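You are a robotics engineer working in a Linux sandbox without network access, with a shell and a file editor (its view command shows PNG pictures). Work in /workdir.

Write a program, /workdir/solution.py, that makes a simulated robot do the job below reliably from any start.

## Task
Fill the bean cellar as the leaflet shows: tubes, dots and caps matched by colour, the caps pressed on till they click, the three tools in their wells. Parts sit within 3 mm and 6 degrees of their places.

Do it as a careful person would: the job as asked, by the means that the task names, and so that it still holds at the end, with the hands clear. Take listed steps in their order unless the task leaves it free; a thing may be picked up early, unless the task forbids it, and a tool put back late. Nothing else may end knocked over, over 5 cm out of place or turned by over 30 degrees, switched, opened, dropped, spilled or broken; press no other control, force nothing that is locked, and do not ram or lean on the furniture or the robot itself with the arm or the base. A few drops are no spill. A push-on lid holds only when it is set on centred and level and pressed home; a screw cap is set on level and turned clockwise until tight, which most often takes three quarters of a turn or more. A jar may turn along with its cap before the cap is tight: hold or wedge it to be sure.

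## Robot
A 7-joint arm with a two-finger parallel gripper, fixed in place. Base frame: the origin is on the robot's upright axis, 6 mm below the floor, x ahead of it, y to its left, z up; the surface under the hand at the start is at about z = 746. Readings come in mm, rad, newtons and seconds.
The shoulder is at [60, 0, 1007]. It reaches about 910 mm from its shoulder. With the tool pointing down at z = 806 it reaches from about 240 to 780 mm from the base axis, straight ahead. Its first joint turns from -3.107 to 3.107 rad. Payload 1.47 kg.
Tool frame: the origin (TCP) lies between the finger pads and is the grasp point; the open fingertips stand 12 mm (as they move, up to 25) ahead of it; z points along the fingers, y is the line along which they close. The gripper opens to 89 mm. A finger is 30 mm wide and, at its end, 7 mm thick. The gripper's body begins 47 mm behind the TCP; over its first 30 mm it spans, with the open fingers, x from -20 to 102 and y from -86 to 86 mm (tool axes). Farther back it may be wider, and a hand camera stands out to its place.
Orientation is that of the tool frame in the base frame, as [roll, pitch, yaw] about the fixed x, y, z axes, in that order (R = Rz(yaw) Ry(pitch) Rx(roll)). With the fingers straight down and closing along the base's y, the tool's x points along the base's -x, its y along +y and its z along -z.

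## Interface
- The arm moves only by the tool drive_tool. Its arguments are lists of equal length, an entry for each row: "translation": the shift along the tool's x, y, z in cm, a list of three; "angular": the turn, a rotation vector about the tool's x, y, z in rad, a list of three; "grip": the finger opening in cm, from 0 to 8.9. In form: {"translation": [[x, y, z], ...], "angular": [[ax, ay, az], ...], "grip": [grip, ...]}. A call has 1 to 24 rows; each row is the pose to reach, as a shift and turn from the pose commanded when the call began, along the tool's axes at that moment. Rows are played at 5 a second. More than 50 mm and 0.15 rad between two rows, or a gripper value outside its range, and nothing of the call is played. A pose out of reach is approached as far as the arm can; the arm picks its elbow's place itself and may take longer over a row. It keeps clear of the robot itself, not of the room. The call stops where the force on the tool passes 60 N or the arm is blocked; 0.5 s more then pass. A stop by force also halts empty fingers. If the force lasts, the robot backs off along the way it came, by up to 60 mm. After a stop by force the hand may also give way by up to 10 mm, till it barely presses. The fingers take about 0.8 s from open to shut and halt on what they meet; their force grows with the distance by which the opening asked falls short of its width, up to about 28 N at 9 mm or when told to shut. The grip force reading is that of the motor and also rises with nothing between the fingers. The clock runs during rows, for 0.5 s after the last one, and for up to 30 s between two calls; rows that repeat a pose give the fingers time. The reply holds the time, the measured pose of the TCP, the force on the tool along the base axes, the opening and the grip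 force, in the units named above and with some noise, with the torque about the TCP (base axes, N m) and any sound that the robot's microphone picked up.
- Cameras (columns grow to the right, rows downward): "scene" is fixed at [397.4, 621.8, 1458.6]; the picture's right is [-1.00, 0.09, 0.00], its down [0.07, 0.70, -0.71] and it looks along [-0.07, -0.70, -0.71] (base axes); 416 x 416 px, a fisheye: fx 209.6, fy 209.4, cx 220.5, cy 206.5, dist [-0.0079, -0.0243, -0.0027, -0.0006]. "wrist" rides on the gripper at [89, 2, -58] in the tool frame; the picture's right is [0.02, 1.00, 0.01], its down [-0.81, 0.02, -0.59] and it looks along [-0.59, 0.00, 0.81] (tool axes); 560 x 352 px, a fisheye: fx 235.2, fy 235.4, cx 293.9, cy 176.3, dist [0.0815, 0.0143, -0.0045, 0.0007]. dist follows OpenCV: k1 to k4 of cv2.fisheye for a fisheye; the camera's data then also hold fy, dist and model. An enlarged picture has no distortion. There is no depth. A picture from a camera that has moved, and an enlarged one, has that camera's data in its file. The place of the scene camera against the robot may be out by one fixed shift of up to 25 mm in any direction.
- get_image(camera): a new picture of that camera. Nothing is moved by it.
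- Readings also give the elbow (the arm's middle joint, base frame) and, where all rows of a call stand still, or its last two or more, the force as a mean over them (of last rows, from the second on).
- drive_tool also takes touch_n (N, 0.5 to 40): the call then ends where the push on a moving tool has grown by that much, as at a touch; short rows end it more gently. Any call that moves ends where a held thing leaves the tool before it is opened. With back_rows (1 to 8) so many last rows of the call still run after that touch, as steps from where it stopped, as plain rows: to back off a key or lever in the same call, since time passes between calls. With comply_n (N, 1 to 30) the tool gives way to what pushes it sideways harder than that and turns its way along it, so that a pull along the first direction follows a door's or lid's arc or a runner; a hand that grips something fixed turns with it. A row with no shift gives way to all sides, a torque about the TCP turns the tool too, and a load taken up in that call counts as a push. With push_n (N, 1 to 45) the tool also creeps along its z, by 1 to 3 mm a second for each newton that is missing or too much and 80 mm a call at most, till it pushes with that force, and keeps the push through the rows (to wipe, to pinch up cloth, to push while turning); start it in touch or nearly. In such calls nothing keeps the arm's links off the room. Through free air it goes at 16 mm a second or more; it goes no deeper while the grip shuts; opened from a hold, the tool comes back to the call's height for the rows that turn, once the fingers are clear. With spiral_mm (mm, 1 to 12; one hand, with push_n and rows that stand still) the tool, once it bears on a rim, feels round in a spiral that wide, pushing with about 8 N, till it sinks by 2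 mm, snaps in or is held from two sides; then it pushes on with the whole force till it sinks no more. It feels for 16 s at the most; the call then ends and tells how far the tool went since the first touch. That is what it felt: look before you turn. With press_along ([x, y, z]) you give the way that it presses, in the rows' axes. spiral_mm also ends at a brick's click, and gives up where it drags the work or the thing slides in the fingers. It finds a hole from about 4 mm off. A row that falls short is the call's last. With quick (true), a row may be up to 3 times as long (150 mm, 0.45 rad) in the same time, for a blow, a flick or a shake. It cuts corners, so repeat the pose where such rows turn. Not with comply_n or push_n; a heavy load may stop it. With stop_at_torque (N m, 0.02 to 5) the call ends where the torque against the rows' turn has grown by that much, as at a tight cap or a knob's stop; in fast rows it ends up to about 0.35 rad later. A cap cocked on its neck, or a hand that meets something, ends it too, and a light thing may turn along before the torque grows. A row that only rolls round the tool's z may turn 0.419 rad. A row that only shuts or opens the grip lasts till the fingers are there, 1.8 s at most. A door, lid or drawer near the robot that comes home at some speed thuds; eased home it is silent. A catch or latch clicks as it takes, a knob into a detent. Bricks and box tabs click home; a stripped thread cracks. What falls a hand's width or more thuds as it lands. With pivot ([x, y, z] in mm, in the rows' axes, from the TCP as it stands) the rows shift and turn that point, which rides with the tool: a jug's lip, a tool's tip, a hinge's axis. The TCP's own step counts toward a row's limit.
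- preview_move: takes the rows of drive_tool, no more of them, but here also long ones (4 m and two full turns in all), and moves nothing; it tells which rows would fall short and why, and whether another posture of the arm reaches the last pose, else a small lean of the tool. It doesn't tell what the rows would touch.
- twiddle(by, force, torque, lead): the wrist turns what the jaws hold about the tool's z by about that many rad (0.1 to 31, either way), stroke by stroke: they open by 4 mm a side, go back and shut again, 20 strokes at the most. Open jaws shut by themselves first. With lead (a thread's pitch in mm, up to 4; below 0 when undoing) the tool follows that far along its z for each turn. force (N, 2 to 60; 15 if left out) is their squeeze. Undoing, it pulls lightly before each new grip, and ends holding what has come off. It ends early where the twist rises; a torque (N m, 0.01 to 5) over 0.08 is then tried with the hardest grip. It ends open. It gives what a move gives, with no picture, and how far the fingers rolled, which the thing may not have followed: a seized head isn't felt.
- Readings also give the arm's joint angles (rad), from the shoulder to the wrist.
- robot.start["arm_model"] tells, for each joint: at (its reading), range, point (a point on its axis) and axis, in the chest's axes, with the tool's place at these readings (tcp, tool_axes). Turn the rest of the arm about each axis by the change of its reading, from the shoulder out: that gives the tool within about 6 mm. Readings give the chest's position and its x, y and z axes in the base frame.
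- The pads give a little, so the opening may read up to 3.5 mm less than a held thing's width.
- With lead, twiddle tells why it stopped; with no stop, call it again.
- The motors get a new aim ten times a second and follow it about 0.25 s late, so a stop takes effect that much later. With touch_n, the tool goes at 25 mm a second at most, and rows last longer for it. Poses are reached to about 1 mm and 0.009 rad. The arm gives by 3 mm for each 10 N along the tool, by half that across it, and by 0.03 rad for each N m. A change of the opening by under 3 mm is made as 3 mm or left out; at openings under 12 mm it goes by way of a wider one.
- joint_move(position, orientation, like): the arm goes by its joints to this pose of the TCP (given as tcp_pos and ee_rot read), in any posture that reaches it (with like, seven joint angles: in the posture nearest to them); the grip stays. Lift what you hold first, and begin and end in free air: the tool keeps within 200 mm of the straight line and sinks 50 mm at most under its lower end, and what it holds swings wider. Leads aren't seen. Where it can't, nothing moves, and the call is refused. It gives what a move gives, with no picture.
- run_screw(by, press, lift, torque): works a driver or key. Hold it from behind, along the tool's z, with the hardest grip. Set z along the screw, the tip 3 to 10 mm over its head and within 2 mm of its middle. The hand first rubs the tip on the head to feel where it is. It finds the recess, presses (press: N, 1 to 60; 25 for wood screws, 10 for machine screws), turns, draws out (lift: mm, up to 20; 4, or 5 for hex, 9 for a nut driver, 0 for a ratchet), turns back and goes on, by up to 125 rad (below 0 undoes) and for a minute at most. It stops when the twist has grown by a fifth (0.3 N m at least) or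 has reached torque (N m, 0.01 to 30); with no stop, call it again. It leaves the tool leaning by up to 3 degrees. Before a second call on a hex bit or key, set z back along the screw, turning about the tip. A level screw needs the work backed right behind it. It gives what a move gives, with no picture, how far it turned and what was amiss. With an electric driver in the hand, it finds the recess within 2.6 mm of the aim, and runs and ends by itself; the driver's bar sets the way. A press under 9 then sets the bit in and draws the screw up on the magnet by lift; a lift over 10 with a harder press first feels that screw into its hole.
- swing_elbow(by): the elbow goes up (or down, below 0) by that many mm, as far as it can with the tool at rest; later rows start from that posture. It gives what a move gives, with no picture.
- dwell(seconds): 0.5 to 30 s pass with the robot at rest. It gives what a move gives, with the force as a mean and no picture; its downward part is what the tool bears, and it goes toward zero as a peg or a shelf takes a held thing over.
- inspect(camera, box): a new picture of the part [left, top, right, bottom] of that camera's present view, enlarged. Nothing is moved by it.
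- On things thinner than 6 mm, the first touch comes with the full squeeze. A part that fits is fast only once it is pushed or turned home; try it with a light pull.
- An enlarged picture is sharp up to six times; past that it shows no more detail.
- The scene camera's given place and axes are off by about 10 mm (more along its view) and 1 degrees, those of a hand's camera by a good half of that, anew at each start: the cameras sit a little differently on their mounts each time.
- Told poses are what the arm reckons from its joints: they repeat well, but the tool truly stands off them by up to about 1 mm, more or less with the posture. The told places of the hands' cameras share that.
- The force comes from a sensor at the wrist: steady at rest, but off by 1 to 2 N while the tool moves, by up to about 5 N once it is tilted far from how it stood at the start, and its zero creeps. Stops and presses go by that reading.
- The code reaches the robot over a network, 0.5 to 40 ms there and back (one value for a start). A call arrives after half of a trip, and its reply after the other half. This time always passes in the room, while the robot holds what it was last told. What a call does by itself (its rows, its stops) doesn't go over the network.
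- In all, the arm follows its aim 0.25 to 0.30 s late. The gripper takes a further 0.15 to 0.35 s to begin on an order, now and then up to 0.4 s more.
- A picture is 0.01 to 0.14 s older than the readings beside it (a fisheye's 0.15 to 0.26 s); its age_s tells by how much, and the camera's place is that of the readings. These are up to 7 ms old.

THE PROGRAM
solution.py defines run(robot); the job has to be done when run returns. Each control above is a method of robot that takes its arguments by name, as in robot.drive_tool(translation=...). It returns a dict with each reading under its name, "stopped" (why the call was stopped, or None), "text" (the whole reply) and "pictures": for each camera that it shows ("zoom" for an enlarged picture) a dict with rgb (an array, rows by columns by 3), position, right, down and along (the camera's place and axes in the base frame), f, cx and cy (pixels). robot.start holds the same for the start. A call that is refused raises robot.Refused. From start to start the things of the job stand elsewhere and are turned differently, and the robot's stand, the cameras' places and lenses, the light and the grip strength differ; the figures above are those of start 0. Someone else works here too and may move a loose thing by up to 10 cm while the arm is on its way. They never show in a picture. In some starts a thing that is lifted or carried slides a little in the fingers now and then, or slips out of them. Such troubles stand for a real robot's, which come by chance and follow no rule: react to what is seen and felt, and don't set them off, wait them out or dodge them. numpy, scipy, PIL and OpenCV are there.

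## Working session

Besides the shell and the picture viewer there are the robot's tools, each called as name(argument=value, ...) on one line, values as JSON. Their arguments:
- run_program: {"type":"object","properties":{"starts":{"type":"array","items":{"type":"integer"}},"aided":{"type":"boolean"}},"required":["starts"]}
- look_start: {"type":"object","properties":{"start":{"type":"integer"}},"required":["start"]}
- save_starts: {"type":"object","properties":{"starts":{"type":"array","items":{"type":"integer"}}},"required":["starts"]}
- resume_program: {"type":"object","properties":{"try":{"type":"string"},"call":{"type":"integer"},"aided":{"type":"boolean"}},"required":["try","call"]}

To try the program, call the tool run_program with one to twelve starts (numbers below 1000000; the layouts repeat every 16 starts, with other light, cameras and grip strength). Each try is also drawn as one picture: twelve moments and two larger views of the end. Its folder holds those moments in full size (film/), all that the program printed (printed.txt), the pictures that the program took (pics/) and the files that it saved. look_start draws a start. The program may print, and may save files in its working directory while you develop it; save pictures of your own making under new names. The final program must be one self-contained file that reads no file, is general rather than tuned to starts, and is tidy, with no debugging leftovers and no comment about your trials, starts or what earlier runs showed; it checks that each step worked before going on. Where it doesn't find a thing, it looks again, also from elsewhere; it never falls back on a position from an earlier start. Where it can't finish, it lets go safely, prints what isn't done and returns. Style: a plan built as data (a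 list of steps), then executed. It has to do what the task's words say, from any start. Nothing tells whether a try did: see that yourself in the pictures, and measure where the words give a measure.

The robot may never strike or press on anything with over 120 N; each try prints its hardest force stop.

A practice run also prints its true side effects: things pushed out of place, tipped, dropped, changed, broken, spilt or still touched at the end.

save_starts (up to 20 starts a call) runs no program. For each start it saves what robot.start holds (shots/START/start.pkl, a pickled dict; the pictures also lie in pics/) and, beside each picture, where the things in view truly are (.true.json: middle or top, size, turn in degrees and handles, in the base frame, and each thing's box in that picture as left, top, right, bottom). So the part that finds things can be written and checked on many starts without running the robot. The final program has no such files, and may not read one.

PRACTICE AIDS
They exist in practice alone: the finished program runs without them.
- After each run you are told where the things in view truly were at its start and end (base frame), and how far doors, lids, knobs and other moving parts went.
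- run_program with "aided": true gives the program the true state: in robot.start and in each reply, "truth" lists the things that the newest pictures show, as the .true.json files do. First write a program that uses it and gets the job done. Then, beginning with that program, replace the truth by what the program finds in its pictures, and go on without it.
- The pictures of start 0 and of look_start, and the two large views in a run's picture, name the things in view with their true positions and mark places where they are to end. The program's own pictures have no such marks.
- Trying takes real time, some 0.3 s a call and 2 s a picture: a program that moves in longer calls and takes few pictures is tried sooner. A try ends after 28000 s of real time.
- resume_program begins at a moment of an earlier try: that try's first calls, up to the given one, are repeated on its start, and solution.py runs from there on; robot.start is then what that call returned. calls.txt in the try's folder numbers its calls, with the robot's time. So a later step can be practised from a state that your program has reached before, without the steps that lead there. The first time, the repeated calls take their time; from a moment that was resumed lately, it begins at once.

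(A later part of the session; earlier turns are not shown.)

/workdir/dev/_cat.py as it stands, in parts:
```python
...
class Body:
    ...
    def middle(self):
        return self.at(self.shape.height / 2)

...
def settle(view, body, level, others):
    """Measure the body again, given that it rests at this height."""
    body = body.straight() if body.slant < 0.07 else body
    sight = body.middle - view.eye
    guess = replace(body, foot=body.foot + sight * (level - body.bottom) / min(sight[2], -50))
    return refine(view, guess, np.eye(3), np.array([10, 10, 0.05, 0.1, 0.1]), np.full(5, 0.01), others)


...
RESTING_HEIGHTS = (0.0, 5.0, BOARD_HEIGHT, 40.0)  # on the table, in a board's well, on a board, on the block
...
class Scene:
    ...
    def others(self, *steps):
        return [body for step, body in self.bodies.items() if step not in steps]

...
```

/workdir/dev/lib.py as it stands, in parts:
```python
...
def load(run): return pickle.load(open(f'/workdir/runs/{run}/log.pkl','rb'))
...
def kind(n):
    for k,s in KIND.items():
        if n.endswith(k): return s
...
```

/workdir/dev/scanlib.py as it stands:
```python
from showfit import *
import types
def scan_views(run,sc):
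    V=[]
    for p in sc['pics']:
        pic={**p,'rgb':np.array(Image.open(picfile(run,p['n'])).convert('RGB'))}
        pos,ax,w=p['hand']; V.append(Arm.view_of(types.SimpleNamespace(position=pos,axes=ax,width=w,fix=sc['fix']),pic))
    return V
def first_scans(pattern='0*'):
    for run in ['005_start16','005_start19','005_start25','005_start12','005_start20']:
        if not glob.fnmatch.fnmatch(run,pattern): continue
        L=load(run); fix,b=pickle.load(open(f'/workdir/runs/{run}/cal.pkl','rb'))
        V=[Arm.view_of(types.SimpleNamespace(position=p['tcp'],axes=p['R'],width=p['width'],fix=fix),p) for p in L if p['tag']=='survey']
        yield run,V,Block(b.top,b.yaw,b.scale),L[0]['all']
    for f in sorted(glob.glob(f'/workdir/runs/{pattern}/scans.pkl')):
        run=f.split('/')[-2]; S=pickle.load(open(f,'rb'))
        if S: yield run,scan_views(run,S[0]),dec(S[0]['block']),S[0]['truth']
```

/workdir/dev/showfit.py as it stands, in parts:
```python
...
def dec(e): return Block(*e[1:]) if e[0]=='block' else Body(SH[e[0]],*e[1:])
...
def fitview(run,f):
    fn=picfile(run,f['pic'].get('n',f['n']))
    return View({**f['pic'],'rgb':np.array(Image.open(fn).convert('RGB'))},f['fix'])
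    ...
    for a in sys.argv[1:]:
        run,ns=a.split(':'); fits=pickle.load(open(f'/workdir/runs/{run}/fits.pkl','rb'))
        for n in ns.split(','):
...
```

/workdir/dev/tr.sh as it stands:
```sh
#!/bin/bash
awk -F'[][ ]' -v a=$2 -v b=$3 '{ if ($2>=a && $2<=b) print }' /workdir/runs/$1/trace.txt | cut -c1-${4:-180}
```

run_program(starts=[166,161,162,163,164,165,167,168,169,170,171,172])

```text
start 166: the program ran to its end; ended at 868 s after 541 calls; force stops 0; side effects: none; picture: runs/029_start166/film.png
truly, at the start (base frame, mm): bean cellar block middle [480.0, 198.0, 757.0], turned -4.0 degrees; orange bean tube middle [199.0, 503.0, 781.0], turned 123.0 degrees; yellow bean tube middle [254.0, 568.0, 781.0], turned -135.0 degrees; green bean tube middle [809.0, 62.0, 786.0], turned -145.0 degrees; blue bean tube middle [757.0, 100.0, 786.0], turned -90.0 degrees; purple bean tube middle [799.0, 156.0, 786.0], turned 98.0 degrees; bean funnel middle [341.0, 467.0, 772.0], turned 49.0 degrees; grinder brush middle [740.0, -5.0, 784.0], turned -71.0 degrees; red tube cap middle [347.0, 339.0, 762.0], turned 137.0 degrees; orange tube cap middle [316.0, 282.0, 762.0], turned -60.0 degrees; yellow tube cap middle [221.0, 409.0, 762.0], turned -46.0 degrees; green tube cap middle [246.0, 315.0, 762.0], turned 38.0 degrees; blue tube cap middle [299.0, 383.0, 762.0], turned 180.0 degrees; purple tube cap middle [178.0, 349.0, 762.0], turned -108.0 degrees; tube cap board middle [297.0, 407.0, 745.0], turned -36.0 degrees; bean cellar leaflet middle [695.0, 486.0, 869.0], turned -41.0 degrees
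truly, at the end (base frame, mm): bean cellar block middle [480.0, 198.0, 757.0], turned -4.0 degrees; red bean tube middle [369.0, 233.0, 793.0], turned 48.0 degrees; orange bean tube middle [414.0, 230.0, 793.0], turned 60.0 degrees; yellow bean tube middle [460.0, 228.0, 793.0], turned 165.0 degrees; green bean tube middle [504.0, 225.0, 793.0], turned -145.0 degrees; blue bean tube middle [549.0, 222.0, 793.0], turned -104.0 degrees; purple bean tube middle [593.0, 219.0, 793.0], turned 82.0 degrees; bean funnel middle [394.0, 174.0, 779.0], turned -105.0 degrees; bean mister middle [479.0, 168.0, 786.0], turned 67.0 degrees; grinder brush middle [562.0, 163.0, 791.0], turned 16.0 degrees; red tube cap middle [369.0, 233.0, 833.0], turned 106.0 degrees; orange tube cap middle [414.0, 230.0, 833.0], turned -142.0 degrees; yellow tube cap middle [460.0, 228.0, 833.0], turned -88.0 degrees; green tube cap middle [504.0, 225.0, 833.0], turned 4.0 degrees; blue tube cap middle [549.0, 222.0, 833.0], turned 151.0 degrees; purple tube cap middle [593.0, 219.0, 833.0], turned -168.0 degrees
The bean cellar is filled.
swings 5 missed taps 10 snaps [33, 24, 30, 35, 33, 38] real 1591 cpu 97 2:jm ; 35:jm ; 38:out of reach, approached as far as the arm can: ro ; 48:out of reach, approached as far as the arm can: ro ; 95:out of reach, approached as far as the arm can: ro ; 120:out of reach, approached as far as the arm can: ro ; 130:out of reach, approached as far as the arm can: ro

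start 161: the program ran to its end; ended at 947 s after 563 calls; force stops 0; side effects: none; picture: runs/029_start161/film.png
truly, at the start (base frame, mm): bean cellar block middle [482.0, 363.0, 761.0], turned 48.0 degrees; red bean tube middle [662.0, 164.0, 790.0], turned -11.0 degrees; orange bean tube middle [216.0, 691.0, 785.0], turned 48.0 degrees; yellow bean tube middle [612.0, 205.0, 790.0], turned -35.0 degrees; green bean tube middle [617.0, 110.0, 790.0], turned -131.0 degrees; blue bean tube middle [567.0, 152.0, 790.0], turned 113.0 degrees; purple bean tube middle [667.0, 68.0, 790.0], turned 166.0 degrees; bean funnel middle [221.0, 497.0, 776.0], turned 140.0 degrees; grinder brush middle [685.0, 269.0, 788.0], turned 90.0 degrees; red tube cap middle [308.0, 561.0, 766.0], turned -7.0 degrees; orange tube cap middle [295.0, 640.0, 766.0], turned 6.0 degrees; yellow tube cap middle [251.0, 591.0, 766.0], turned 77.0 degrees; green tube cap middle [325.0, 511.0, 766.0], turned 142.0 degrees; blue tube cap middle [373.0, 540.0, 766.0], turned 84.0 degrees; purple tube cap middle [347.0, 611.0, 766.0], turned -147.0 degrees
truly, at the end (base frame, mm): bean cellar block middle [482.0, 363.0, 761.0], turned 48.0 degrees; red bean tube middle [387.0, 298.0, 797.0], turned 31.0 degrees; orange bean tube middle [417.0, 332.0, 797.0], turned 19.0 degrees; yellow bean tube middle [447.0, 365.0, 797.0], turned -7.0 degrees; green bean tube middle [477.0, 399.0, 797.0], turned -93.0 degrees; blue bean tube middle [506.0, 433.0, 797.0], turned 146.0 degrees; purple bean tube middle [536.0, 466.0, 797.0], turned -152.0 degrees; bean funnel middle [448.0, 280.0, 783.0], turned 26.0 degrees; bean mister middle [504.0, 343.0, 790.0], turned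 130.0 degrees; grinder brush middle [562.0, 407.0, 795.0], turned 25.0 degrees; red tube cap middle [387.0, 298.0, 837.0], turned -88.0 degrees; orange tube cap middle [417.0, 332.0, 837.0], turned -66.0 degrees; yellow tube cap middle [447.0, 365.0, 837.0], turned 39.0 degrees; green tube cap middle [477.0, 399.0, 837.0], turned 112.0 degrees; blue tube cap middle [506.0, 433.0, 837.0], turned 136.0 degrees; purple tube cap middle [536.0, 466.0, 837.0], turned -164.0 degrees
blue cap: it is no longer where it was
The bean cellar is filled.
swings 3 missed taps 6 snaps [30, 28, 26, 25, 28, 28] real 1683 cpu 124 1:jm ; 36:out of reach, approached as far as the arm can: ro ; 46:out of reach, approached as far as the arm can: ro ; 515:out of reach, approached as far as the arm can: ro

start 162: the program ran to its end; ended at 885 s after 526 calls; force stops 0; side effects: none; picture: runs/029_start162/film.png
truly, at the start (base frame, mm): bean cellar block middle [396.0, 279.0, 753.0], turned 55.0 degrees; red bean tube middle [344.0, 499.0, 781.0], turned -87.0 degrees; orange bean tube middle [205.0, 532.0, 781.0], turned -157.0 degrees; yellow bean tube middle [252.0, 490.0, 781.0], turned -28.0 degrees; green bean tube middle [297.0, 541.0, 781.0], turned -177.0 degrees; blue bean tube middle [299.0, 449.0, 781.0], turned -133.0 degrees; purple bean tube middle [250.0, 583.0, 781.0], turned -40.0 degrees; bean funnel middle [720.0, 125.0, 767.0], turned 74.0 degrees; grinder brush middle [227.0, 390.0, 779.0], turned 43.0 degrees; red tube cap middle [613.0, -14.0, 757.0], turned 77.0 degrees; orange tube cap middle [650.0, 51.0, 757.0], turned -61.0 degrees; yellow tube cap middle [623.0, 91.0, 757.0], turned -24.0 degrees; green tube cap middle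 [652.0, -42.0, 757.0], turned 80.0 degrees; blue tube cap middle [585.0, 40.0, 757.0], turned -24.0 degrees; purple tube cap middle [690.0, 14.0, 757.0], turned 32.0 degrees; tube cap board middle [675.0, 68.0, 741.0], turned -38.0 degrees
truly, at the end (base frame, mm): bean cellar block middle [396.0, 279.0, 753.0], turned 55.0 degrees; red bean tube middle [313.0, 205.0, 787.0], turned -103.0 degrees; orange bean tube middle [337.0, 241.0, 787.0], turned 160.0 degrees; yellow bean tube middle [362.0, 277.0, 787.0], turned -74.0 degrees; green bean tube middle [386.0, 312.0, 787.0], turned 157.0 degrees; blue bean tube middle [411.0, 348.0, 787.0], turned -154.0 degrees; purple bean tube middle [435.0, 384.0, 787.0], turned -72.0 degrees; bean funnel middle [374.0, 195.0, 774.0], turned 28.0 degrees; bean mister middle [420.0, 263.0, 781.0], turned 115.0 degrees; grinder brush middle [466.0, 331.0, 785.0], turned -78.0 degrees; red tube cap middle [313.0, 205.0, 827.0], turned 121.0 degrees; orange tube cap middle [337.0, 241.0, 827.0], turned 9.0 degrees; yellow tube cap middle [362.0, 277.0, 827.0], turned 8.0 degrees; green tube cap middle [386.0, 312.0, 827.0], turned 124.0 degrees; blue tube cap middle [411.0, 348.0, 827.0], turned 11.0 degrees; purple tube cap middle [435.0, 384.0, 827.0], turned 77.0 degrees
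brush: it has shifted
brush: it has shifted
brush: it has shifted
The bean cellar is filled.
swings 4 missed taps 4 snaps [0, 0, -1, 0, 15, 0] real 1536 cpu 114 2:jm ; 46:out of reach, approached as far as the arm can: ro ; 196:out of reach, approached as far as the arm can: ro ; 485:out of reach, approached as far as the arm can: ro ; 506:out of reach, approached as far as the arm can: ro

start 163: the program ran to its end; ended at 761 s after 458 calls; force stops 0; side effects: none; picture: runs/029_start163/film.png
truly, at the start (base frame, mm): bean cellar block middle [473.0, -124.0, 765.0], turned -15.0 degrees; red bean tube middle [554.0, 202.0, 796.0], turned -70.0 degrees; orange bean tube middle [458.0, 285.0, 790.0], turned -145.0 degrees; yellow bean tube middle [474.0, 141.0, 796.0], turned 42.0 degrees; green bean tube middle [609.0, 93.0, 790.0], turned -40.0 degrees; blue bean tube middle [547.0, 134.0, 796.0], turned 19.0 degrees; purple bean tube middle [467.0, 72.0, 796.0], turned 0.0 degrees; bean funnel middle [577.0, -424.0, 781.0], turned -107.0 degrees; bean mister middle [530.0, 286.0, 783.0], turned -85.0 degrees; grinder brush middle [369.0, 97.0, 793.0], turned -128.0 degrees; red tube cap middle [488.0, -326.0, 770.0], turned 167.0 degrees; orange tube cap middle [448.0, -467.0, 770.0], turned 22.0 degrees; yellow tube cap middle [371.0, -488.0, 770.0], turned -41.0 degrees; green tube cap middle [380.0, -418.0, 770.0], turned 67.0 degrees; blue tube cap middle [423.0, -321.0, 770.0], turned -71.0 degrees; purple tube cap middle [477.0, -403.0, 770.0], turned 74.0 degrees
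truly, at the end (base frame, mm): bean cellar block middle [471.0, -125.0, 765.0], turned -15.0 degrees; red bean tube middle [364.0, -65.0, 803.0], turned -124.0 degrees; orange bean tube middle [410.0, -78.0, 803.0], turned 163.0 degrees; yellow bean tube middle [456.0, -91.0, 803.0], turned -9.0 degrees; green bean tube middle [502.0, -103.0, 803.0], turned -108.0 degrees; blue bean tube middle [548.0, -116.0, 803.0], turned -11.0 degrees; purple bean tube middle [594.0, -128.0, 803.0], turned -26.0 degrees; bean funnel middle [376.0, -132.0, 788.0], turned -174.0 degrees; bean mister middle [463.0, -156.0, 796.0], turned 155.0 degrees; grinder brush middle [548.0, -180.0, 801.0], turned 123.0 degrees; red tube cap middle [364.0, -65.0, 846.0], turned -141.0 degrees; orange tube cap middle [410.0, -78.0, 846.0], turned 41.0 degrees; yellow tube cap middle [456.0, -91.0, 846.0], turned 31.0 degrees; green tube cap middle [502.0, -103.0, 846.0], turned 89.0 degrees; blue tube cap middle [548.0, -116.0, 846.0], turned -14.0 degrees; purple tube cap middle [594.0, -128.0, 846.0], turned 103.0 degrees
The bean cellar is filled.
swings 1 missed taps 7 snaps [0, 1, 1, 0, 0, 0] real 1404 cpu 95 2:jm ; 35:jm ; 38:out of reach, approached as far as the arm can: ro ; 409:the tool went since the first touch: [-3.4, -1.2,  ; 409:stopped in row 3: it sank and bears again, or is h

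start 164: the program ran to its end; ended at 880 s after 539 calls; force stops 0; side effects: none; picture: runs/029_start164/film.png
truly, at the start (base frame, mm): bean cellar block middle [540.0, 379.0, 765.0], turned 9.0 degrees; red bean tube middle [323.0, 667.0, 792.0], turned 145.0 degrees; orange bean tube middle [234.0, 659.0, 787.0], turned -50.0 degrees; yellow bean tube middle [390.0, 546.0, 792.0], turned -138.0 degrees; green bean tube middle [497.0, 636.0, 787.0], turned 52.0 degrees; blue bean tube middle [374.0, 634.0, 792.0], turned -162.0 degrees; purple bean tube middle [339.0, 579.0, 792.0], turned 107.0 degrees; bean funnel middle [751.0, 239.0, 779.0], turned 147.0 degrees; bean mister middle [172.0, 582.0, 780.0], turned 159.0 degrees; grinder brush middle [330.0, 480.0, 790.0], turned -41.0 degrees; red tube cap middle [692.0, 148.0, 769.0], turned -112.0 degrees; orange tube cap middle [598.0, 149.0, 769.0], turned 122.0 degrees; yellow tube cap middle [628.0, 111.0, 769.0], turned 13.0 degrees; green tube cap middle [748.0, 139.0, 769.0], turned 117.0 degrees; blue tube cap middle [630.0, 202.0, 769.0], turned -160.0 degrees; purple tube cap middle [712.0, 85.0, 769.0], turned -10.0 degrees
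truly, at the end (base frame, mm): bean cellar block middle [540.0, 379.0, 765.0], turned 9.0 degrees; red bean tube middle [433.0, 390.0, 798.0], turned 124.0 degrees; orange bean tube middle [474.0, 395.0, 798.0], turned -116.0 degrees; yellow bean tube middle [515.0, 402.0, 798.0], turned -173.0 degrees; green bean tube middle [557.0, 409.0, 798.0], turned 4.0 degrees; blue bean tube middle [598.0, 415.0, 798.0], turned 144.0 degrees; purple bean tube middle [639.0, 421.0, 798.0], turned 51.0 degrees; bean funnel middle [467.0, 340.0, 785.0], turned -129.0 degrees; bean mister middle [544.0, 352.0, 792.0], turned 175.0 degrees; grinder brush middle [622.0, 364.0, 796.0], turned -35.0 degrees; red tube cap middle [433.0, 390.0, 836.0], turned 49.0 degrees; orange tube cap middle [474.0, 395.0, 836.0], turned 173.0 degrees; yellow tube cap middle [515.0, 402.0, 836.0], turned 48.0 degrees; green tube cap middle [557.0, 409.0, 836.0], turned 129.0 degrees; blue tube cap middle [598.0, 415.0, 836.0], turned -156.0 degrees; purple tube cap middle [639.0, 421.0, 836.0], turned 21.0 degrees
brush: it has shifted
The bean cellar is filled.
swings 6 missed taps 3 snaps [21, 17, 17, 23, 15, 24] real 1596 cpu 105 2:jm ; 17:out of reach, approached as far as the arm can: ro ; 38:out of reach, approached as far as the arm can: ro ; 65:out of reach, approached as far as the arm can: ro ; 91:out of reach, approached as far as the arm can: ro ; 139:out of reach, approached as far as the arm can: ro ; 175:slid 5 ; 483:out of reach, approached as far as the arm can: ro

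start 165: the program ran to its end; ended at 864 s after 533 calls; force stops 0; side effects: none; picture: runs/029_start165/film.png
truly, at the start (base frame, mm): bean cellar block middle [552.0, 301.0, 763.0], turned 37.0 degrees; red bean tube middle [345.0, 492.0, 793.0], turned 124.0 degrees; orange bean tube middle [308.0, 550.0, 793.0], turned -5.0 degrees; yellow bean tube middle [407.0, 532.0, 793.0], turned 123.0 degrees; green bean tube middle [559.0, 468.0, 788.0], turned 56.0 degrees; blue bean tube middle [381.0, 435.0, 793.0], turned 119.0 degrees; purple bean tube middle [371.0, 589.0, 793.0], turned -64.0 degrees; bean funnel middle [811.0, 146.0, 778.0], turned -176.0 degrees; bean mister middle [233.0, 483.0, 786.0], turned 19.0 degrees; grinder brush middle [289.0, 395.0, 791.0], turned -44.0 degrees; red tube cap middle [657.0, 55.0, 768.0], turned 119.0 degrees; orange tube cap middle [668.0, 146.0, 768.0], turned -115.0 degrees; yellow tube cap middle [622.0, 97.0, 768.0], turned 167.0 degrees; green tube cap middle [708.0, -33.0, 768.0], turned -45.0 degrees; blue tube cap middle [758.0, 16.0, 768.0], turned 156.0 degrees; purple tube cap middle [720.0, 106.0, 768.0], turned 104.0 degrees
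truly, at the end (base frame, mm): bean cellar block middle [552.0, 301.0, 763.0], turned 37.0 degrees; red bean tube middle [441.0, 254.0, 800.0], turned 84.0 degrees; orange bean tube middle [479.0, 282.0, 800.0], turned -33.0 degrees; yellow bean tube middle [516.0, 310.0, 800.0], turned 90.0 degrees; green bean tube middle [553.0, 339.0, 800.0], turned 71.0 degrees; blue bean tube middle [591.0, 368.0, 800.0], turned 103.0 degrees; purple bean tube middle [629.0, 396.0, 800.0], turned -89.0 degrees; bean funnel middle [501.0, 222.0, 786.0], turned -75.0 degrees; bean mister middle [571.0, 277.0, 793.0], turned -88.0 degrees; grinder brush middle [643.0, 330.0, 798.0], turned -158.0 degrees; red tube cap middle [441.0, 254.0, 843.0], turned 147.0 degrees; orange tube cap middle [479.0, 282.0, 843.0], turned -121.0 degrees; yellow tube cap middle [516.0, 310.0, 843.0], turned 164.0 degrees; green tube cap middle [553.0, 339.0, 843.0], turned -35.0 degrees; blue tube cap middle [591.0, 368.0, 843.0], turned -154.0 degrees; purple tube cap middle [629.0, 396.0, 843.0], turned 133.0 degrees
brush: it has shifted
The bean cellar is filled.
swings 4 missed taps 4 snaps [23, 15, 19, 12, 18, 15] real 1554 cpu 102 2:jm ; 17:out of reach, approached as far as the arm can: ro ; 36:jm ; 39:out of reach, approached as far as the arm can: ro ; 449:out of reach, approached as far as the arm can: ro ; 484:out of reach, approached as far as the arm can: ro

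start 167: the program ran to its end; ended at 839 s after 507 calls; force stops 0; side effects: none; picture: runs/029_start167/film.png
truly, at the start (base frame, mm): bean cellar block middle [478.0, 323.0, 761.0], turned -58.0 degrees; red bean tube middle [620.0, 35.0, 789.0], turned -172.0 degrees; orange bean tube middle [551.0, 137.0, 789.0], turned -172.0 degrees; yellow bean tube middle [190.0, 635.0, 784.0], turned -128.0 degrees; green bean tube middle [586.0, 86.0, 789.0], turned -14.0 degrees; blue bean tube middle [675.0, 72.0, 789.0], turned 53.0 degrees; purple bean tube middle [641.0, 123.0, 789.0], turned -37.0 degrees; bean funnel middle [266.0, 517.0, 775.0], turned -3.0 degrees; bean mister middle [484.0, 75.0, 782.0], turned -61.0 degrees; grinder brush middle [537.0, -4.0, 787.0], turned -40.0 degrees; red tube cap middle [199.0, 439.0, 766.0], turned 146.0 degrees; orange tube cap middle [227.0, 344.0, 766.0], turned 178.0 degrees; green tube cap middle [239.0, 404.0, 766.0], turned 134.0 degrees; purple tube cap middle [188.0, 393.0, 766.0], turned 15.0 degrees; bean tube board middle [570.0, 75.0, 750.0], turned -56.0 degrees; bean cellar leaflet middle [649.0, 513.0, 875.0], turned -55.0 degrees
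truly, at the end (base frame, mm): bean cellar block middle [478.0, 323.0, 761.0], turned -58.0 degrees; red bean tube middle [444.0, 428.0, 795.0], turned -120.0 degrees; orange bean tube middle [467.0, 391.0, 795.0], turned 122.0 degrees; yellow bean tube middle [489.0, 356.0, 795.0], turned 107.0 degrees; green bean tube middle [512.0, 319.0, 795.0], turned -67.0 degrees; blue bean tube middle [535.0, 283.0, 795.0], turned 11.0 degrees; purple bean tube middle [557.0, 247.0, 795.0], turned -94.0 degrees; bean funnel middle [411.0, 376.0, 782.0], turned 124.0 degrees; bean mister middle [454.0, 309.0, 789.0], turned -39.0 degrees; grinder brush middle [496.0, 240.0, 793.0], turned -8.0 degrees; red tube cap middle [444.0, 428.0, 834.0], turned 155.0 degrees; orange tube cap middle [467.0, 391.0, 834.0], turned 76.0 degrees; yellow tube cap middle [489.0, 356.0, 834.0], turned -152.0 degrees; green tube cap middle [512.0, 319.0, 834.0], turned 65.0 degrees; blue tube cap middle [535.0, 283.0, 834.0], turned 85.0 degrees; purple tube cap middle [557.0, 247.0, 834.0], turned -100.0 degrees
The bean cellar is filled.
swings 9 missed taps 5 snaps [14, 14, 14, 14, 1, 15] real 1508 cpu 100 2:jm ; 17:out of reach, approached as far as the arm can: ro ; 34:jm ; 39:out of reach, approached as far as the arm can: ro ; 74:out of reach, approached as far as the arm can: ro ; 89:out of reach, approached as far as the arm can: ro ; 115:out of reach, approached as far as the arm can: ro ; 125:out of reach, approached as far as the arm can: ro ; 142:out of reach, approached as far as the arm can: ro ; 167:out of reach, approached as far as the arm can: ro ; 193:out of reach, approached as far as the arm can: ro

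start 168: the program ran to its end; ended at 854 s after 515 calls; force stops 0; side effects: none; picture: runs/029_start168/film.png
truly, at the start (base frame, mm): bean cellar block middle [461.0, -303.0, 762.0], turned 141.0 degrees; red bean tube middle [475.0, 60.0, 789.0], turned 129.0 degrees; orange bean tube middle [538.0, -2.0, 789.0], turned 123.0 degrees; yellow bean tube middle [471.0, -61.0, 789.0], turned 12.0 degrees; green bean tube middle [596.0, -159.0, 785.0], turned 152.0 degrees; blue bean tube middle [473.0, 0.0, 789.0], turned -100.0 degrees; purple bean tube middle [540.0, 58.0, 789.0], turned -50.0 degrees; bean funnel middle [463.0, -543.0, 776.0], turned -21.0 degrees; bean mister middle [384.0, 139.0, 778.0], turned 111.0 degrees; grinder brush middle [383.0, -44.0, 787.0], turned -179.0 degrees; red tube cap middle [312.0, -488.0, 767.0], turned -73.0 degrees; orange tube cap middle [392.0, -606.0, 767.0], turned -2.0 degrees; yellow tube cap middle [383.0, -534.0, 767.0], turned -67.0 degrees; blue tube cap middle [358.0, -486.0, 767.0], turned -135.0 degrees; purple tube cap middle [299.0, -573.0, 767.0], turned -52.0 degrees; bean tube board middle [454.0, 0.0, 751.0], turned -92.0 degrees
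truly, at the end (base frame, mm): bean cellar block middle [462.0, -303.0, 762.0], turned 141.0 degrees; red bean tube middle [528.0, -389.0, 796.0], turned 81.0 degrees; orange bean tube middle [494.0, -362.0, 796.0], turned 114.0 degrees; yellow bean tube middle [462.0, -336.0, 796.0], turned 10.0 degrees; green bean tube middle [429.0, -310.0, 796.0], turned 100.0 degrees; blue bean tube middle [396.0, -284.0, 796.0], turned -109.0 degrees; purple bean tube middle [363.0, -258.0, 796.0], turned -66.0 degrees; bean funnel middle [542.0, -331.0, 783.0], turned 84.0 degrees; bean mister middle [479.0, -281.0, 789.0], turned 125.0 degrees; grinder brush middle [417.0, -231.0, 794.0], turned -136.0 degrees; red tube cap middle [528.0, -389.0, 834.0], turned -92.0 degrees; orange tube cap middle [494.0, -362.0, 834.0], turned 20.0 degrees; yellow tube cap middle [462.0, -336.0, 834.0], turned -62.0 degrees; green tube cap middle [429.0, -310.0, 834.0], turned -171.0 degrees; blue tube cap middle [396.0, -284.0, 834.0], turned -131.0 degrees; purple tube cap middle [363.0, -258.0, 834.0], turned -40.0 degrees
The bean cellar is filled.
swings 3 missed taps 1 snaps [30, 38, 41, 35, 29, 31] real 1567 cpu 97 2:jm ; 18:jm ; 29:out of reach, approached as far as the arm can: ro ; 40:out of reach, approached as far as the arm can: ro ; 41:jm ; 453:out of reach, approached as far as the arm can: ro

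start 169: the program ran to its end; ended at 938 s after 531 calls; force stops 0; side effects: none; picture: runs/029_start169/film.png
truly, at the start (base frame, mm): bean cellar block middle [406.0, 279.0, 755.0], turned -43.0 degrees; red bean tube middle [597.0, 181.0, 785.0], turned 172.0 degrees; orange bean tube middle [647.0, 135.0, 785.0], turned -115.0 degrees; yellow bean tube middle [647.0, 234.0, 785.0], turned 124.0 degrees; green bean tube middle [382.0, 484.0, 780.0], turned 51.0 degrees; blue bean tube middle [696.0, 188.0, 785.0], turned 55.0 degrees; purple bean tube middle [696.0, 89.0, 785.0], turned -13.0 degrees; bean funnel middle [229.0, 555.0, 770.0], turned -174.0 degrees; bean mister middle [542.0, 98.0, 778.0], turned -3.0 degrees; grinder brush middle [617.0, 28.0, 783.0], turned 169.0 degrees; red tube cap middle [218.0, 432.0, 760.0], turned 147.0 degrees; orange tube cap middle [133.0, 521.0, 760.0], turned -125.0 degrees; yellow tube cap middle [123.0, 424.0, 760.0], turned 28.0 degrees; green tube cap middle [150.0, 375.0, 760.0], turned 0.0 degrees; blue tube cap middle [80.0, 476.0, 760.0], turned -101.0 degrees; purple tube cap middle [162.0, 466.0, 760.0], turned 78.0 degrees
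truly, at the end (base frame, mm): bean cellar block middle [406.0, 279.0, 755.0], turned -43.0 degrees; red bean tube middle [340.0, 380.0, 792.0], turned -148.0 degrees; orange bean tube middle [374.0, 348.0, 792.0], turned -148.0 degrees; yellow bean tube middle [408.0, 316.0, 792.0], turned 93.0 degrees; green bean tube middle [443.0, 285.0, 792.0], turned -33.0 degrees; blue bean tube middle [477.0, 253.0, 792.0], turned 9.0 degrees; purple bean tube middle [511.0, 222.0, 792.0], turned -50.0 degrees; bean funnel middle [320.0, 317.0, 778.0], turned 31.0 degrees; bean mister middle [385.0, 257.0, 785.0], turned 32.0 degrees; grinder brush middle [449.0, 196.0, 790.0], turned 48.0 degrees; red tube cap middle [340.0, 380.0, 834.0], turned 159.0 degrees; orange tube cap middle [374.0, 348.0, 834.0], turned -100.0 degrees; yellow tube cap middle [408.0, 316.0, 834.0], turned 41.0 degrees; green tube cap middle [443.0, 285.0, 834.0], turned -90.0 degrees; blue tube cap middle [477.0, 253.0, 834.0], turned -81.0 degrees; purple tube cap middle [511.0, 222.0, 834.0], turned -28.0 degrees
funnel: it slipped out of the fingers
The bean cellar is filled.
swings 8 missed taps 5 snaps [1, 15, 0, 0, 0, 1] real 1711 cpu 155 2:jm ; 37:out of reach, approached as far as the arm can: ro ; 47:out of reach, approached as far as the arm can: ro ; 377:heard: thud ; 377:stopped in row 11: the held thing left the tool ; 436:out of reach, approached as far as the arm can: ro ; 442:REFUSED joint_move ; 442:REFUSED joint_move ; 443:jm ; 456:out of reach, approached as far as the arm can: ro ; 467:out of reach, approached as far as the arm can: ro ; 491:out of reach, approached as far as the arm can: ro ; 507:out of reach, approached as far as the arm can: ro ; 511:out of reach, approached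 as far as the arm can: ro

start 170: the program ran to its end; ended at 946 s after 572 calls; force stops 0; side effects: none; picture: runs/029_start170/film.png
truly, at the start (base frame, mm): bean cellar block middle [463.0, 231.0, 751.0], turned 35.0 degrees; red bean tube middle [381.0, 442.0, 779.0], turned -180.0 degrees; orange bean tube middle [339.0, 489.0, 779.0], turned -14.0 degrees; yellow bean tube middle [288.0, 443.0, 779.0], turned -114.0 degrees; green bean tube middle [460.0, 445.0, 775.0], turned 105.0 degrees; blue bean tube middle [331.0, 396.0, 779.0], turned 131.0 degrees; purple bean tube middle [373.0, 349.0, 779.0], turned -16.0 degrees; bean funnel middle [779.0, 35.0, 766.0], turned 78.0 degrees; bean mister middle [186.0, 437.0, 768.0], turned 117.0 degrees; grinder brush middle [295.0, 297.0, 778.0], turned -161.0 degrees; red tube cap middle [734.0, -58.0, 756.0], turned -166.0 degrees; orange tube cap middle [669.0, -103.0, 756.0], turned -95.0 degrees; yellow tube cap middle [647.0, -49.0, 756.0], turned 67.0 degrees; green tube cap middle [707.0, -8.0, 756.0], turned 42.0 degrees; blue tube cap middle [608.0, -2.0, 756.0], turned 70.0 degrees; purple tube cap middle [658.0, 5.0, 756.0], turned -8.0 degrees
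truly, at the end (base frame, mm): bean cellar block middle [464.0, 231.0, 751.0], turned 35.0 degrees; red bean tube middle [358.0, 190.0, 786.0], turned 161.0 degrees; orange bean tube middle [394.0, 216.0, 786.0], turned -40.0 degrees; yellow bean tube middle [430.0, 241.0, 786.0], turned -152.0 degrees; green bean tube middle [466.0, 267.0, 786.0], turned 92.0 degrees; blue bean tube middle [502.0, 292.0, 786.0], turned 110.0 degrees; purple bean tube middle [538.0, 318.0, 786.0], turned -30.0 degrees; bean funnel middle [413.0, 160.0, 773.0], turned 20.0 degrees; bean mister middle [480.0, 208.0, 779.0], turned 4.0 degrees; grinder brush middle [548.0, 255.0, 784.0], turned 107.0 degrees; red tube cap middle [358.0, 190.0, 826.0], turned -122.0 degrees; orange tube cap middle [394.0, 216.0, 826.0], turned 34.0 degrees; yellow tube cap middle [430.0, 241.0, 826.0], turned 168.0 degrees; green tube cap middle [466.0, 267.0, 826.0], turned 108.0 degrees; blue tube cap middle [502.0, 292.0, 826.0], turned 105.0 degrees; purple tube cap middle [538.0, 318.0, 826.0], turned 27.0 degrees
orange cap: it is no longer where it was
The bean cellar is filled.
swings 5 missed taps 4 snaps [42, 40, 38, 37, 35, 38] real 1725 cpu 121 2:jm ; 37:out of reach, approached as far as the arm can: ro ; 47:out of reach, approached as far as the arm can: ro ; 199:out of reach, approached as far as the arm can: ro ; 251:out of reach, approached as far as the arm can: ro ; 499:out of reach, approached as far as the arm can: ro

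start 171: the program ran to its end; ended at 876 s after 533 calls; force stops 0; side effects: none; picture: runs/029_start171/film.png
truly, at the start (base frame, mm): bean cellar block middle [486.0, 291.0, 755.0], turned -120.0 degrees; red bean tube middle [333.0, 475.0, 785.0], turned 146.0 degrees; orange bean tube middle [285.0, 624.0, 785.0], turned 172.0 degrees; yellow bean tube middle [334.0, 576.0, 785.0], turned -119.0 degrees; green bean tube middle [398.0, 448.0, 780.0], turned 37.0 degrees; blue bean tube middle [233.0, 570.0, 785.0], turned -79.0 degrees; purple bean tube middle [283.0, 523.0, 785.0], turned 170.0 degrees; bean funnel middle [759.0, 174.0, 771.0], turned -121.0 degrees; bean mister middle [239.0, 656.0, 773.0], turned 124.0 degrees; grinder brush middle [252.0, 413.0, 783.0], turned -142.0 degrees; red tube cap middle [716.0, -1.0, 760.0], turned -167.0 degrees; orange tube cap middle [635.0, 128.0, 760.0], turned -165.0 degrees; yellow tube cap middle [592.0, 53.0, 760.0], turned 77.0 degrees; green tube cap middle [699.0, 92.0, 760.0], turned -109.0 degrees; blue tube cap middle [779.0, 54.0, 760.0], turned 110.0 degrees; purple tube cap middle [654.0, 22.0, 760.0], turned -19.0 degrees
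truly, at the end (base frame, mm): bean cellar block middle [486.0, 291.0, 755.0], turned -120.0 degrees; red bean tube middle [572.0, 379.0, 793.0], turned 71.0 degrees; orange bean tube middle [547.0, 338.0, 793.0], turned 115.0 degrees; yellow bean tube middle [524.0, 297.0, 793.0], turned -155.0 degrees; green bean tube middle [500.0, 256.0, 793.0], turned 15.0 degrees; blue bean tube middle [476.0, 214.0, 793.0], turned -140.0 degrees; purple bean tube middle [452.0, 173.0, 793.0], turned 132.0 degrees; bean funnel middle [504.0, 385.0, 778.0], turned -165.0 degrees; bean mister middle [458.0, 307.0, 785.0], turned 19.0 degrees; grinder brush middle [413.0, 229.0, 791.0], turned 123.0 degrees; red tube cap middle [572.0, 379.0, 836.0], turned -137.0 degrees; orange tube cap middle [547.0, 338.0, 836.0], turned -141.0 degrees; yellow tube cap middle [524.0, 297.0, 836.0], turned 101.0 degrees; green tube cap middle [500.0, 256.0, 836.0], turned -88.0 degrees; blue tube cap middle [476.0, 214.0, 836.0], turned 150.0 degrees; purple tube cap middle [452.0, 173.0, 836.0], turned 9.0 degrees
The bean cellar is filled.
swings 4 missed taps 6 snaps [29, 26, 21, 36, 23, 25] real 1622 cpu 97 2:jm ; 19:out of reach, approached as far as the arm can: ro ; 30:out of reach, approached as far as the arm can: ro ; 41:out of reach, approached as far as the arm can: ro ; 66:out of reach, approached as far as the arm can: ro

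start 172: the program ran to its end; ended at 902 s after 549 calls; force stops 0; side effects: none; picture: runs/029_start172/film.png
truly, at the start (base frame, mm): bean cellar block middle [504.0, 389.0, 761.0], turned -76.0 degrees; red bean tube middle [294.0, 465.0, 788.0], turned -46.0 degrees; orange bean tube middle [255.0, 512.0, 788.0], turned 10.0 degrees; yellow bean tube middle [185.0, 648.0, 784.0], turned -119.0 degrees; green bean tube middle [414.0, 584.0, 784.0], turned -62.0 degrees; blue bean tube middle [307.0, 554.0, 788.0], turned -31.0 degrees; purple bean tube middle [217.0, 560.0, 788.0], turned 90.0 degrees; bean funnel middle [690.0, 183.0, 775.0], turned 22.0 degrees; bean mister middle [141.0, 600.0, 777.0], turned -161.0 degrees; grinder brush middle [216.0, 419.0, 787.0], turned 112.0 degrees; red tube cap middle [574.0, 73.0, 766.0], turned -165.0 degrees; orange tube cap middle [633.0, 147.0, 766.0], turned 49.0 degrees; yellow tube cap middle [637.0, 79.0, 766.0], turned -149.0 degrees; green tube cap middle [613.0, 12.0, 766.0], turned -13.0 degrees; blue tube cap middle [589.0, 164.0, 766.0], turned 111.0 degrees; purple tube cap middle [532.0, 100.0, 766.0], turned -131.0 degrees
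truly, at the end (base frame, mm): bean cellar block middle [504.0, 389.0, 761.0], turned -76.0 degrees; red bean tube middle [504.0, 499.0, 795.0], turned -76.0 degrees; orange bean tube middle [514.0, 457.0, 795.0], turned -129.0 degrees; yellow bean tube middle [525.0, 416.0, 795.0], turned 103.0 degrees; green bean tube middle [535.0, 375.0, 795.0], turned 177.0 degrees; blue bean tube middle [545.0, 333.0, 795.0], turned -158.0 degrees; purple bean tube middle [556.0, 292.0, 795.0], turned -49.0 degrees; bean funnel middle [457.0, 460.0, 782.0], turned 21.0 degrees; bean mister middle [477.0, 382.0, 788.0], turned 130.0 degrees; grinder brush middle [496.0, 304.0, 793.0], turned 24.0 degrees; red tube cap middle [504.0, 499.0, 834.0], turned -76.0 degrees; orange tube cap middle [514.0, 457.0, 834.0], turned 162.0 degrees; yellow tube cap middle [525.0, 416.0, 834.0], turned 142.0 degrees; green tube cap middle [535.0, 375.0, 834.0], turned -75.0 degrees; blue tube cap middle [545.0, 333.0, 834.0], turned 175.0 degrees; purple tube cap middle [556.0, 292.0, 834.0], turned 156.0 degrees
brush: it has shifted
The bean cellar is filled.
swings 5 missed taps 7 snaps [23, 22, 29, 29, 24, 18] real 1644 cpu 104 2:jm ; 17:out of reach, approached as far as the arm can: ro ; 38:out of reach, approached as far as the arm can: ro ; 112:out of reach, approached as far as the arm can: ro ; 185:out of reach, approached as far as the arm can: ro ; 502:out of reach, approached as far as the arm can: ro ; 516:slid 3
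```

```bash
cd /workdir && for s in 162 164 165 172; do echo == $s; grep -B9 "it has shifted" runs/029_start$s/trace.txt | grep -v "^--" | grep "measure\|grasp\|t5" | cut -c1-150; done; echo; dev/tr.sh 029_start163 378 414 150
```

```text
== 162
[410 692s] grasp [-180.    0.   67.] az 67 open 33 room 110.9
[415 701s] measure reach_for brush 0.66 d [ 0.5 -2.3  1.1] ax [-0.1 -0. ] mid [227.1 389.2 777.1] /0 
[416 704s]    d 8 t5 [226.6 387.3 850.8] F [-1  0  0] w 33.7 J [ 0.   0.3 -0.   0.7  0. ] 
[417 707s]    d 12 t5 [226.  386.3 802.4] F [-1 -1 -1] w 33.7 J [ 0.1  0.3 -0.1  0.6  0.1] 
[418 707s] measure reach_for brush 0.63 d [0.3 2.1 4.2] ax [-0.1 -0.1] mid [226.6 389.2 777.7] /0 
[433 735s] grasp [180.  -0.  84.] az 67 open 33 room 108.4
[436 740s] measure reach_for brush 0.65 d [2.8 0.4 4.6] ax [-0.1 -0. ] mid [227.3 390.1 778.1] /0 
[437 743s]    d 8 t5 [227.2 387.1 850.1] F [-1  0 -1] w 33.7 J [ 0.  -0.   0.   0.7 -0.3] 
[438 746s]    d 12 t5 [226.9 386.7 802.7] F [-1  0 -1] w 33.7 J [ 0.1 -0.   0.   0.6 -0.3] 
[439 746s] measure reach_for brush 0.63 d [-0.2  2.4  4.5] ax [-0.1 -0. ] mid [226.9 389.5 778. ] /0 
[454 774s] grasp [-180.   -0.   50.] az 67 open 33 room 113.3
[457 778s] measure reach_for brush 0.72 d [ 0.3 -0.4 -0.4] ax [-0.1 -0. ] mid [227.2 389.9 778. ] /0 
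[458 782s]    d 8 t5 [225.  387.1 851.2] F [0 0 0] w 33.7 J [ 0.  -0.2  0.   0.7  0.3] 
[459 784s]    d 12 t5 [225.3 388.1 802.4] F [-1  0 -1] w 33.7 J [ 0.1 -0.2  0.   0.6  0.3] 
[460 784s] measure reach_for brush 0.64 d [1.7 2.3 4.6] ax [-0.1 -0.1] mid [226.9 389.9 778.1] /0 
== 164
[465 765s] grasp [-180.   -6.   61.] az 61 open 33 room 58.0
[470 773s] measure reach_for brush 0.69 d [-0.6 -1.4  2.1] ax [0. 0.] mid [329.4 479.4 790.6] /0 
[471 776s]    d 9 t5 [328.9 478.  862.5] F [1 0 1] w 32.8 J [ 0.4  0.5 -0.2  0.8  0.2] 
[472 779s]    d 12 t5 [328.4 477.2 815.6] F [0 1 0] w 32.8 J [ 0.4  0.4 -0.3  0.7  0.2] 
[473 779s] measure reach_for brush 0.61 d [1.2 2.2 4.4] ax [-0.  -0.1] mid [329.3 479.2 790.4] /0 
== 165
[462 752s] grasp [-180.    0.   60.] az 60 open 35 room 114.8
[467 761s] measure reach_for brush 0.72 d [-0.3 -2.4  2. ] ax [-0.  -0.1] mid [288.2 394.1 790. ] /0 
[468 764s]    d 7 t5 [286.8 390.8 866. ] F [0 0 0] w 35.2 J [ 0.1  0.6 -0.1  0.8  0.1] 
[469 767s]    d 13 t5 [286.9 391.2 814.8] F [0 0 0] w 35.2 J [ 0.2  0.6 -0.2  0.7  0.1] 
[470 767s] measure reach_for brush 0.64 d [0.6 1.6 4.5] ax [ 0.1 -0.1] mid [287.  392.4 790. ] /0 
== 172
[480 800s] grasp [-180.    0.   70.] az 70 open 33 room 110.0
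[485 808s] measure reach_for brush 0.72 d [ 0.1 -0.9  1.2] ax [-0.2 -0.1] mid [216.  419.2 787.2] /0 
[486 811s]    d 9 t5 [215.2 417.3 859.6] F [0 0 0] w 33.3 J [ 0.1  0.5 -0.1  0.8  0. ] 
[487 814s]    d 12 t5 [215.9 417.1 812.3] F [0 0 0] w 33.3 J [ 0.2  0.4 -0.1  0.6  0.1] 
[488 814s] measure reach_for brush 0.62 d [0.5 2.3 4.3] ax [-0.1  0.1] mid [215.9 419.1 787.8] /0 

[378 643s]    d 3 [ 464.9 -152.9  927.8] F [0 0 0] w 23.2 J [-0.1 -0.4 -0.   1.   1.2] 
[379 643s] measure gauge_held mister 0.78 d [-1.7  0.1  0.3] ax [-0.2 -0.1] mid [ 465.1 -152.   906.4] /0 
[379 643s] held [-0.7 -0.2 60.6] -0.3 mid [ 465.1 -152.   906.3] 
[380 643s] block True [ 473.1 -123.2  786.2] -15.12
[381 645s]    d 6 [ 464.9 -154.3  927.8] F [0 0 0] w 23.2 J [-0.1 -0.4 -0.   1.   1.2] 
[382 646s]    d 1 [ 465.  -154.3  926.8] F [0 0 0] w 23.2 J [-0.1 -0.4 -0.   1.   1.2] 
[383 650s]    d 17 t5 [ 464.4 -154.2  854.5] F [0 0 0] w 23.2 J [ 0.1 -0.4  0.   0.8  1.2] 
[383 650s] ENTER mister
[384 650s] measure gauge_held mister 0.75 d [-0.1  0.1 -0.3] ax [-0.  -0.1] mid [ 464.5 -153.1  832.7] /0 
[384 650s] held [-0.7 -0.3 60.6] -0.1 mid [ 464.5 -153.3  833. ] 
[384 650s] block True [ 473.3 -122.8  786.2] -15.13
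[385 652s]    d 1 [ 464.9 -154.4  848.3] F [0 0 0] w 23.2 J [ 0.1 -0.4  0.   0.7  1.2] 
[386 654s]    d 13 t2.5 [ 464.9 -154.8  842.9] F [-1 -1  0] w 23.2 J [ 0.1 -0.4  0.   0.7  1.2] stopped in row 9: TOUCH 
[386 654s] depth 3.91 off [0.5 0.1]
[387 655s]    d 3 [ 465.1 -154.7  845.2] F [-2 -2 -1] w 23.2 J [ 0.1 -0.4  0.   0.7  1.2] 
[388 656s]    d 1 [ 465.2 -153.   848.4] F [0 0 0] w 23.2 J [ 0.1 -0.4  0.   0.7  1.2] 
[389 658s]    d 13 t2.5 [ 465.6 -152.8  846.9] F [0 0 0] w 23.2 J [ 0.1 -0.4  0.   0.7  1.2] stopped in row 6: TOUCH 
[389 658s] depth -0.09 off [-1.6 -0.6]
[390 659s]    d 3 [ 465.1 -152.6  849.4] F [0 0 0] w 23.2 J [ 0.1 -0.4  0.   0.7  1.2] 
[391 659s]    d 1 [ 465.  -154.3  849.3] F [0 0 0] w 23.2 J [ 0.1 -0.4  0.   0.7  1.2] 
[392 662s]    d 13 t2.5 [ 464.7 -155.   845. ] F [0 0 0] w 23.2 J [ 0.1 -0.4  0.   0.7  1.2] stopped in row 8: TOUCH 
[392 662s] depth 1.81 off [0.6 0.3]
[393 663s]    d 3 [ 465.5 -154.   847.7] F [0 0 0] w 23.2 J [ 0.1 -0.4  0.   0.7  1.2] 
[394 663s] measure gauge_held mister 0.74 d [-0.1 -0.3  0. ] ax [-0.2  0.1] mid [ 465.4 -153.   826.2] /0 
[394 663s] held [-0.7  0.1 60.6] -0.3 mid [ 465.4 -153.   826.2] 
[394 663s] block True [ 473.1 -122.9  786.2] -15.18
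[395 664s]    d 1 [ 464.5 -153.1  848.4] F [ 0  0 -1] w 23.2 J [ 0.1 -0.4  0.   0.7  1.2] 
[396 666s]    d 13 t2.5 [ 464.3 -153.2  846.5] F [ 0 -1  1] w 23.2 J [ 0.1 -0.4  0.   0.7  1.2] stopped in row 8: TOUCH 
[396 666s] depth 0.30 off [-0.8  0.4]
[397 668s]    d 3 [ 464.4 -153.3  848.6] F [0 0 0] w 23.2 J [ 0.1 -0.4  0.   0.7  1.2] 
[398 668s]    d 1 [ 466.2 -154.8  848.4] F [0 0 0] w 23.2 J [ 0.1 -0.4  0.   0.7  1.2] 
[399 670s]    d 13 t2.5 [ 465.4 -155.2  845.9] F [-1  0  0] w 23.2 J [ 0.1 -0.4  0.   0.7  1.2] stopped in row 6: TOUCH 
[399 670s] depth 0.90 off [ 0.7 -0.3]
[400 671s]    d 3 [ 465.4 -154.9  848.6] F [0 0 0] w 23.2 J [ 0.1 -0.4  0.   0.7  1.2] 
[401 672s]    d 1 [ 464.7 -153.9  848.5] F [0 0 0] w 23.2 J [ 0.1 -0.4  0.1  0.7  1.2] 
[402 674s]    d 13 t2.5 [ 464.4 -155.1  845.1] F [-1  0  0] w 23.2 J [ 0.1 -0.4  0.1  0.7  1.2] stopped in row 8: TOUCH 
[402 674s] depth 1.69 off [0.3 0.4]
[403 675s]    d 3 [ 465.2 -154.4  847.4] F [0 0 0] w 23.2 J [ 0.1 -0.4  0.1  0.7  1.2] 
[404 675s] measure gauge_held mister 0.74 d [-0.2  0.1  0.1] ax [-0. -0.] mid [ 465.2 -153.1  826. ] /0 
[404 675s] held [-0.8  0.  60.6] -0.4 mid [ 465.2 -153.1  825.9] 
[404 675s] block True [ 473.1 -123.1  786.2] -15.14
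[405 677s]    d 1 [ 466.  -155.   849.1] F [0 0 0] w 23.2 J [ 0.1 -0.4  0.   0.7  1.2] 
[406 679s]    d 13 t2.5 [ 465.1 -155.3  845.2] F [-1  0  0] w 23.2 J [ 0.1 -0.4  0.   0.7  1.2] stopped in row 8: TOUCH 
[406 679s] depth 1.56 off [ 0.5 -0.1]
[407 680s]    d 3 [ 465.2 -155.2  848.3] F [0 0 0] w 23.2 J [ 0.1 -0.4  0.   0.7  1.2] 
[408 681s]    d 1 [ 464.5 -154.4  846.6] F [0 0 0] w 23.2 J [ 0.1 -0.4  0.1  0.7  1.2] 
[409 689s]    d 3 p8 s4 [ 461.9 -156.3  817.4] F [-4 -1  2] w 23.2 J [ 0.1 -0.4  0.1  0.6  1.1] the tool went since the first touch: [-3.4, -1.2, 0.1]
[409 689s] depth 29.35 off [1.4 1.9]
[409 689s] depth 29.35 off [1.4 1.9]
[410 691s]    d 5 t4 [ 461.8 -156.1  817.4] F [-1  0  0] w 23.2 J [ 0.1 -0.4  0.1  0.6  1.1] stopped in row 3: TOUCH 
[410 691s] depth 29.35 off [1.2 2.1]
[411 692s]    d 2 [ 463.2 -156.2  817.3] F [0 0 0] w 32.8 J [ 0.1 -0.3  0.1  0.6  1.1] 
[412 694s]    d 8 [ 462.1 -156.7  904. ] F [0 0 0] w 32.8 J [-0.1 -0.4 -0.   0.9  1.2] 
[413 694s] measure verify mister 0.76 d [-2.3 -1.6  1. ] ax [-0.1  0.1] mid [ 462.5 -155.3  796.7] /0 
[413 694s] PERFORM brush
[413 694s] grasp [180.   0.  18.] az 18 open 35 room 115.1
[414 696s]    d 3 [ 461.8 -156.6  974.6] F [0 0 0] w 32.8 J [-0.2 -0.3 -0.   1.1  1.2] 
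```

```bash
cd /workdir && nproc && cat > dev/t23.py <<'E'
from scanlib import *
from multiprocessing import Pool
def one(run):
    out=[]
    try: F=pickle.load(open(f'/workdir/runs/{run}/fits.pkl','rb'))
    except Exception: return out
    first={}
    for f in F:
        if f['where']!='reach_for' or f['share']<0.5 or f['fit'][0] in('cap','funnel'): continue
        body=dec(f['fit']); others=[dec(o) for o in f['others']]; blk=others[-1]
        if body.lean>0.05 or not isinstance(blk,Block): continue
        t=[t for n,t in f['truth'].items() if kind(n) is body.shape and np.linalg.norm(np.subtract(t['centre'],body.middle))<12]
        if not t: continue
        v=fitview(run,f); levels=blk.table_z+body.scale*np.array(RESTING_HEIGHTS)
        fits=[(settle(v,body,l,others),abs(l-body.bottom)) for l in levels if abs(l-body.bottom)<9]
        out.append((body.shape.name,[(b.middle[2]-t[0]['centre'][2],m,d) for (b,m),d in fits],(body.middle[2]-t[0]['centre'][2],f['share'])))
    return out
runs=[r.split('/')[-1] for r in sorted(glob.glob('/workdir/runs/02[3456]_*'))]
with Pool(6) as p: R=sum(p.map(one,runs),[])
pickle.dump(R,open('/tmp/t23.pkl','wb'))
for k in (0,0.005,0.01,0.015,0.02,0.03):
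    row=[]
    for name in ('tube','mister','brush'):
        e=np.array([max([(m-k*d,z) for z,m,d in fits]+[(free[1]-0.1,free[0])])[1] for n,fits,free in R if n==name])
        row.append('%s n=%d >3:%d rms %.2f'%(name,len(e),(abs(e)>3).sum(),np.sqrt(np.mean(e**2))))
    print(k,*row,sep=' | ')
E
OMP_NUM_THREADS=1 timeout 570 python3 dev/t23.py
```

```text
2
0 | tube n=396 >3:0 rms 0.70 | mister n=84 >3:0 rms 0.56 | brush n=71 >3:6 rms 1.63
0.005 | tube n=396 >3:0 rms 0.70 | mister n=84 >3:0 rms 0.56 | brush n=71 >3:2 rms 1.06
0.01 | tube n=396 >3:0 rms 0.70 | mister n=84 >3:0 rms 0.56 | brush n=71 >3:2 rms 1.06
0.015 | tube n=396 >3:0 rms 0.70 | mister n=84 >3:0 rms 0.56 | brush n=71 >3:2 rms 1.06
0.02 | tube n=396 >3:0 rms 0.70 | mister n=84 >3:0 rms 0.56 | brush n=71 >3:2 rms 1.07
0.03 | tube n=396 >3:0 rms 0.70 | mister n=84 >3:0 rms 0.56 | brush n=71 >3:1 rms 0.99
```

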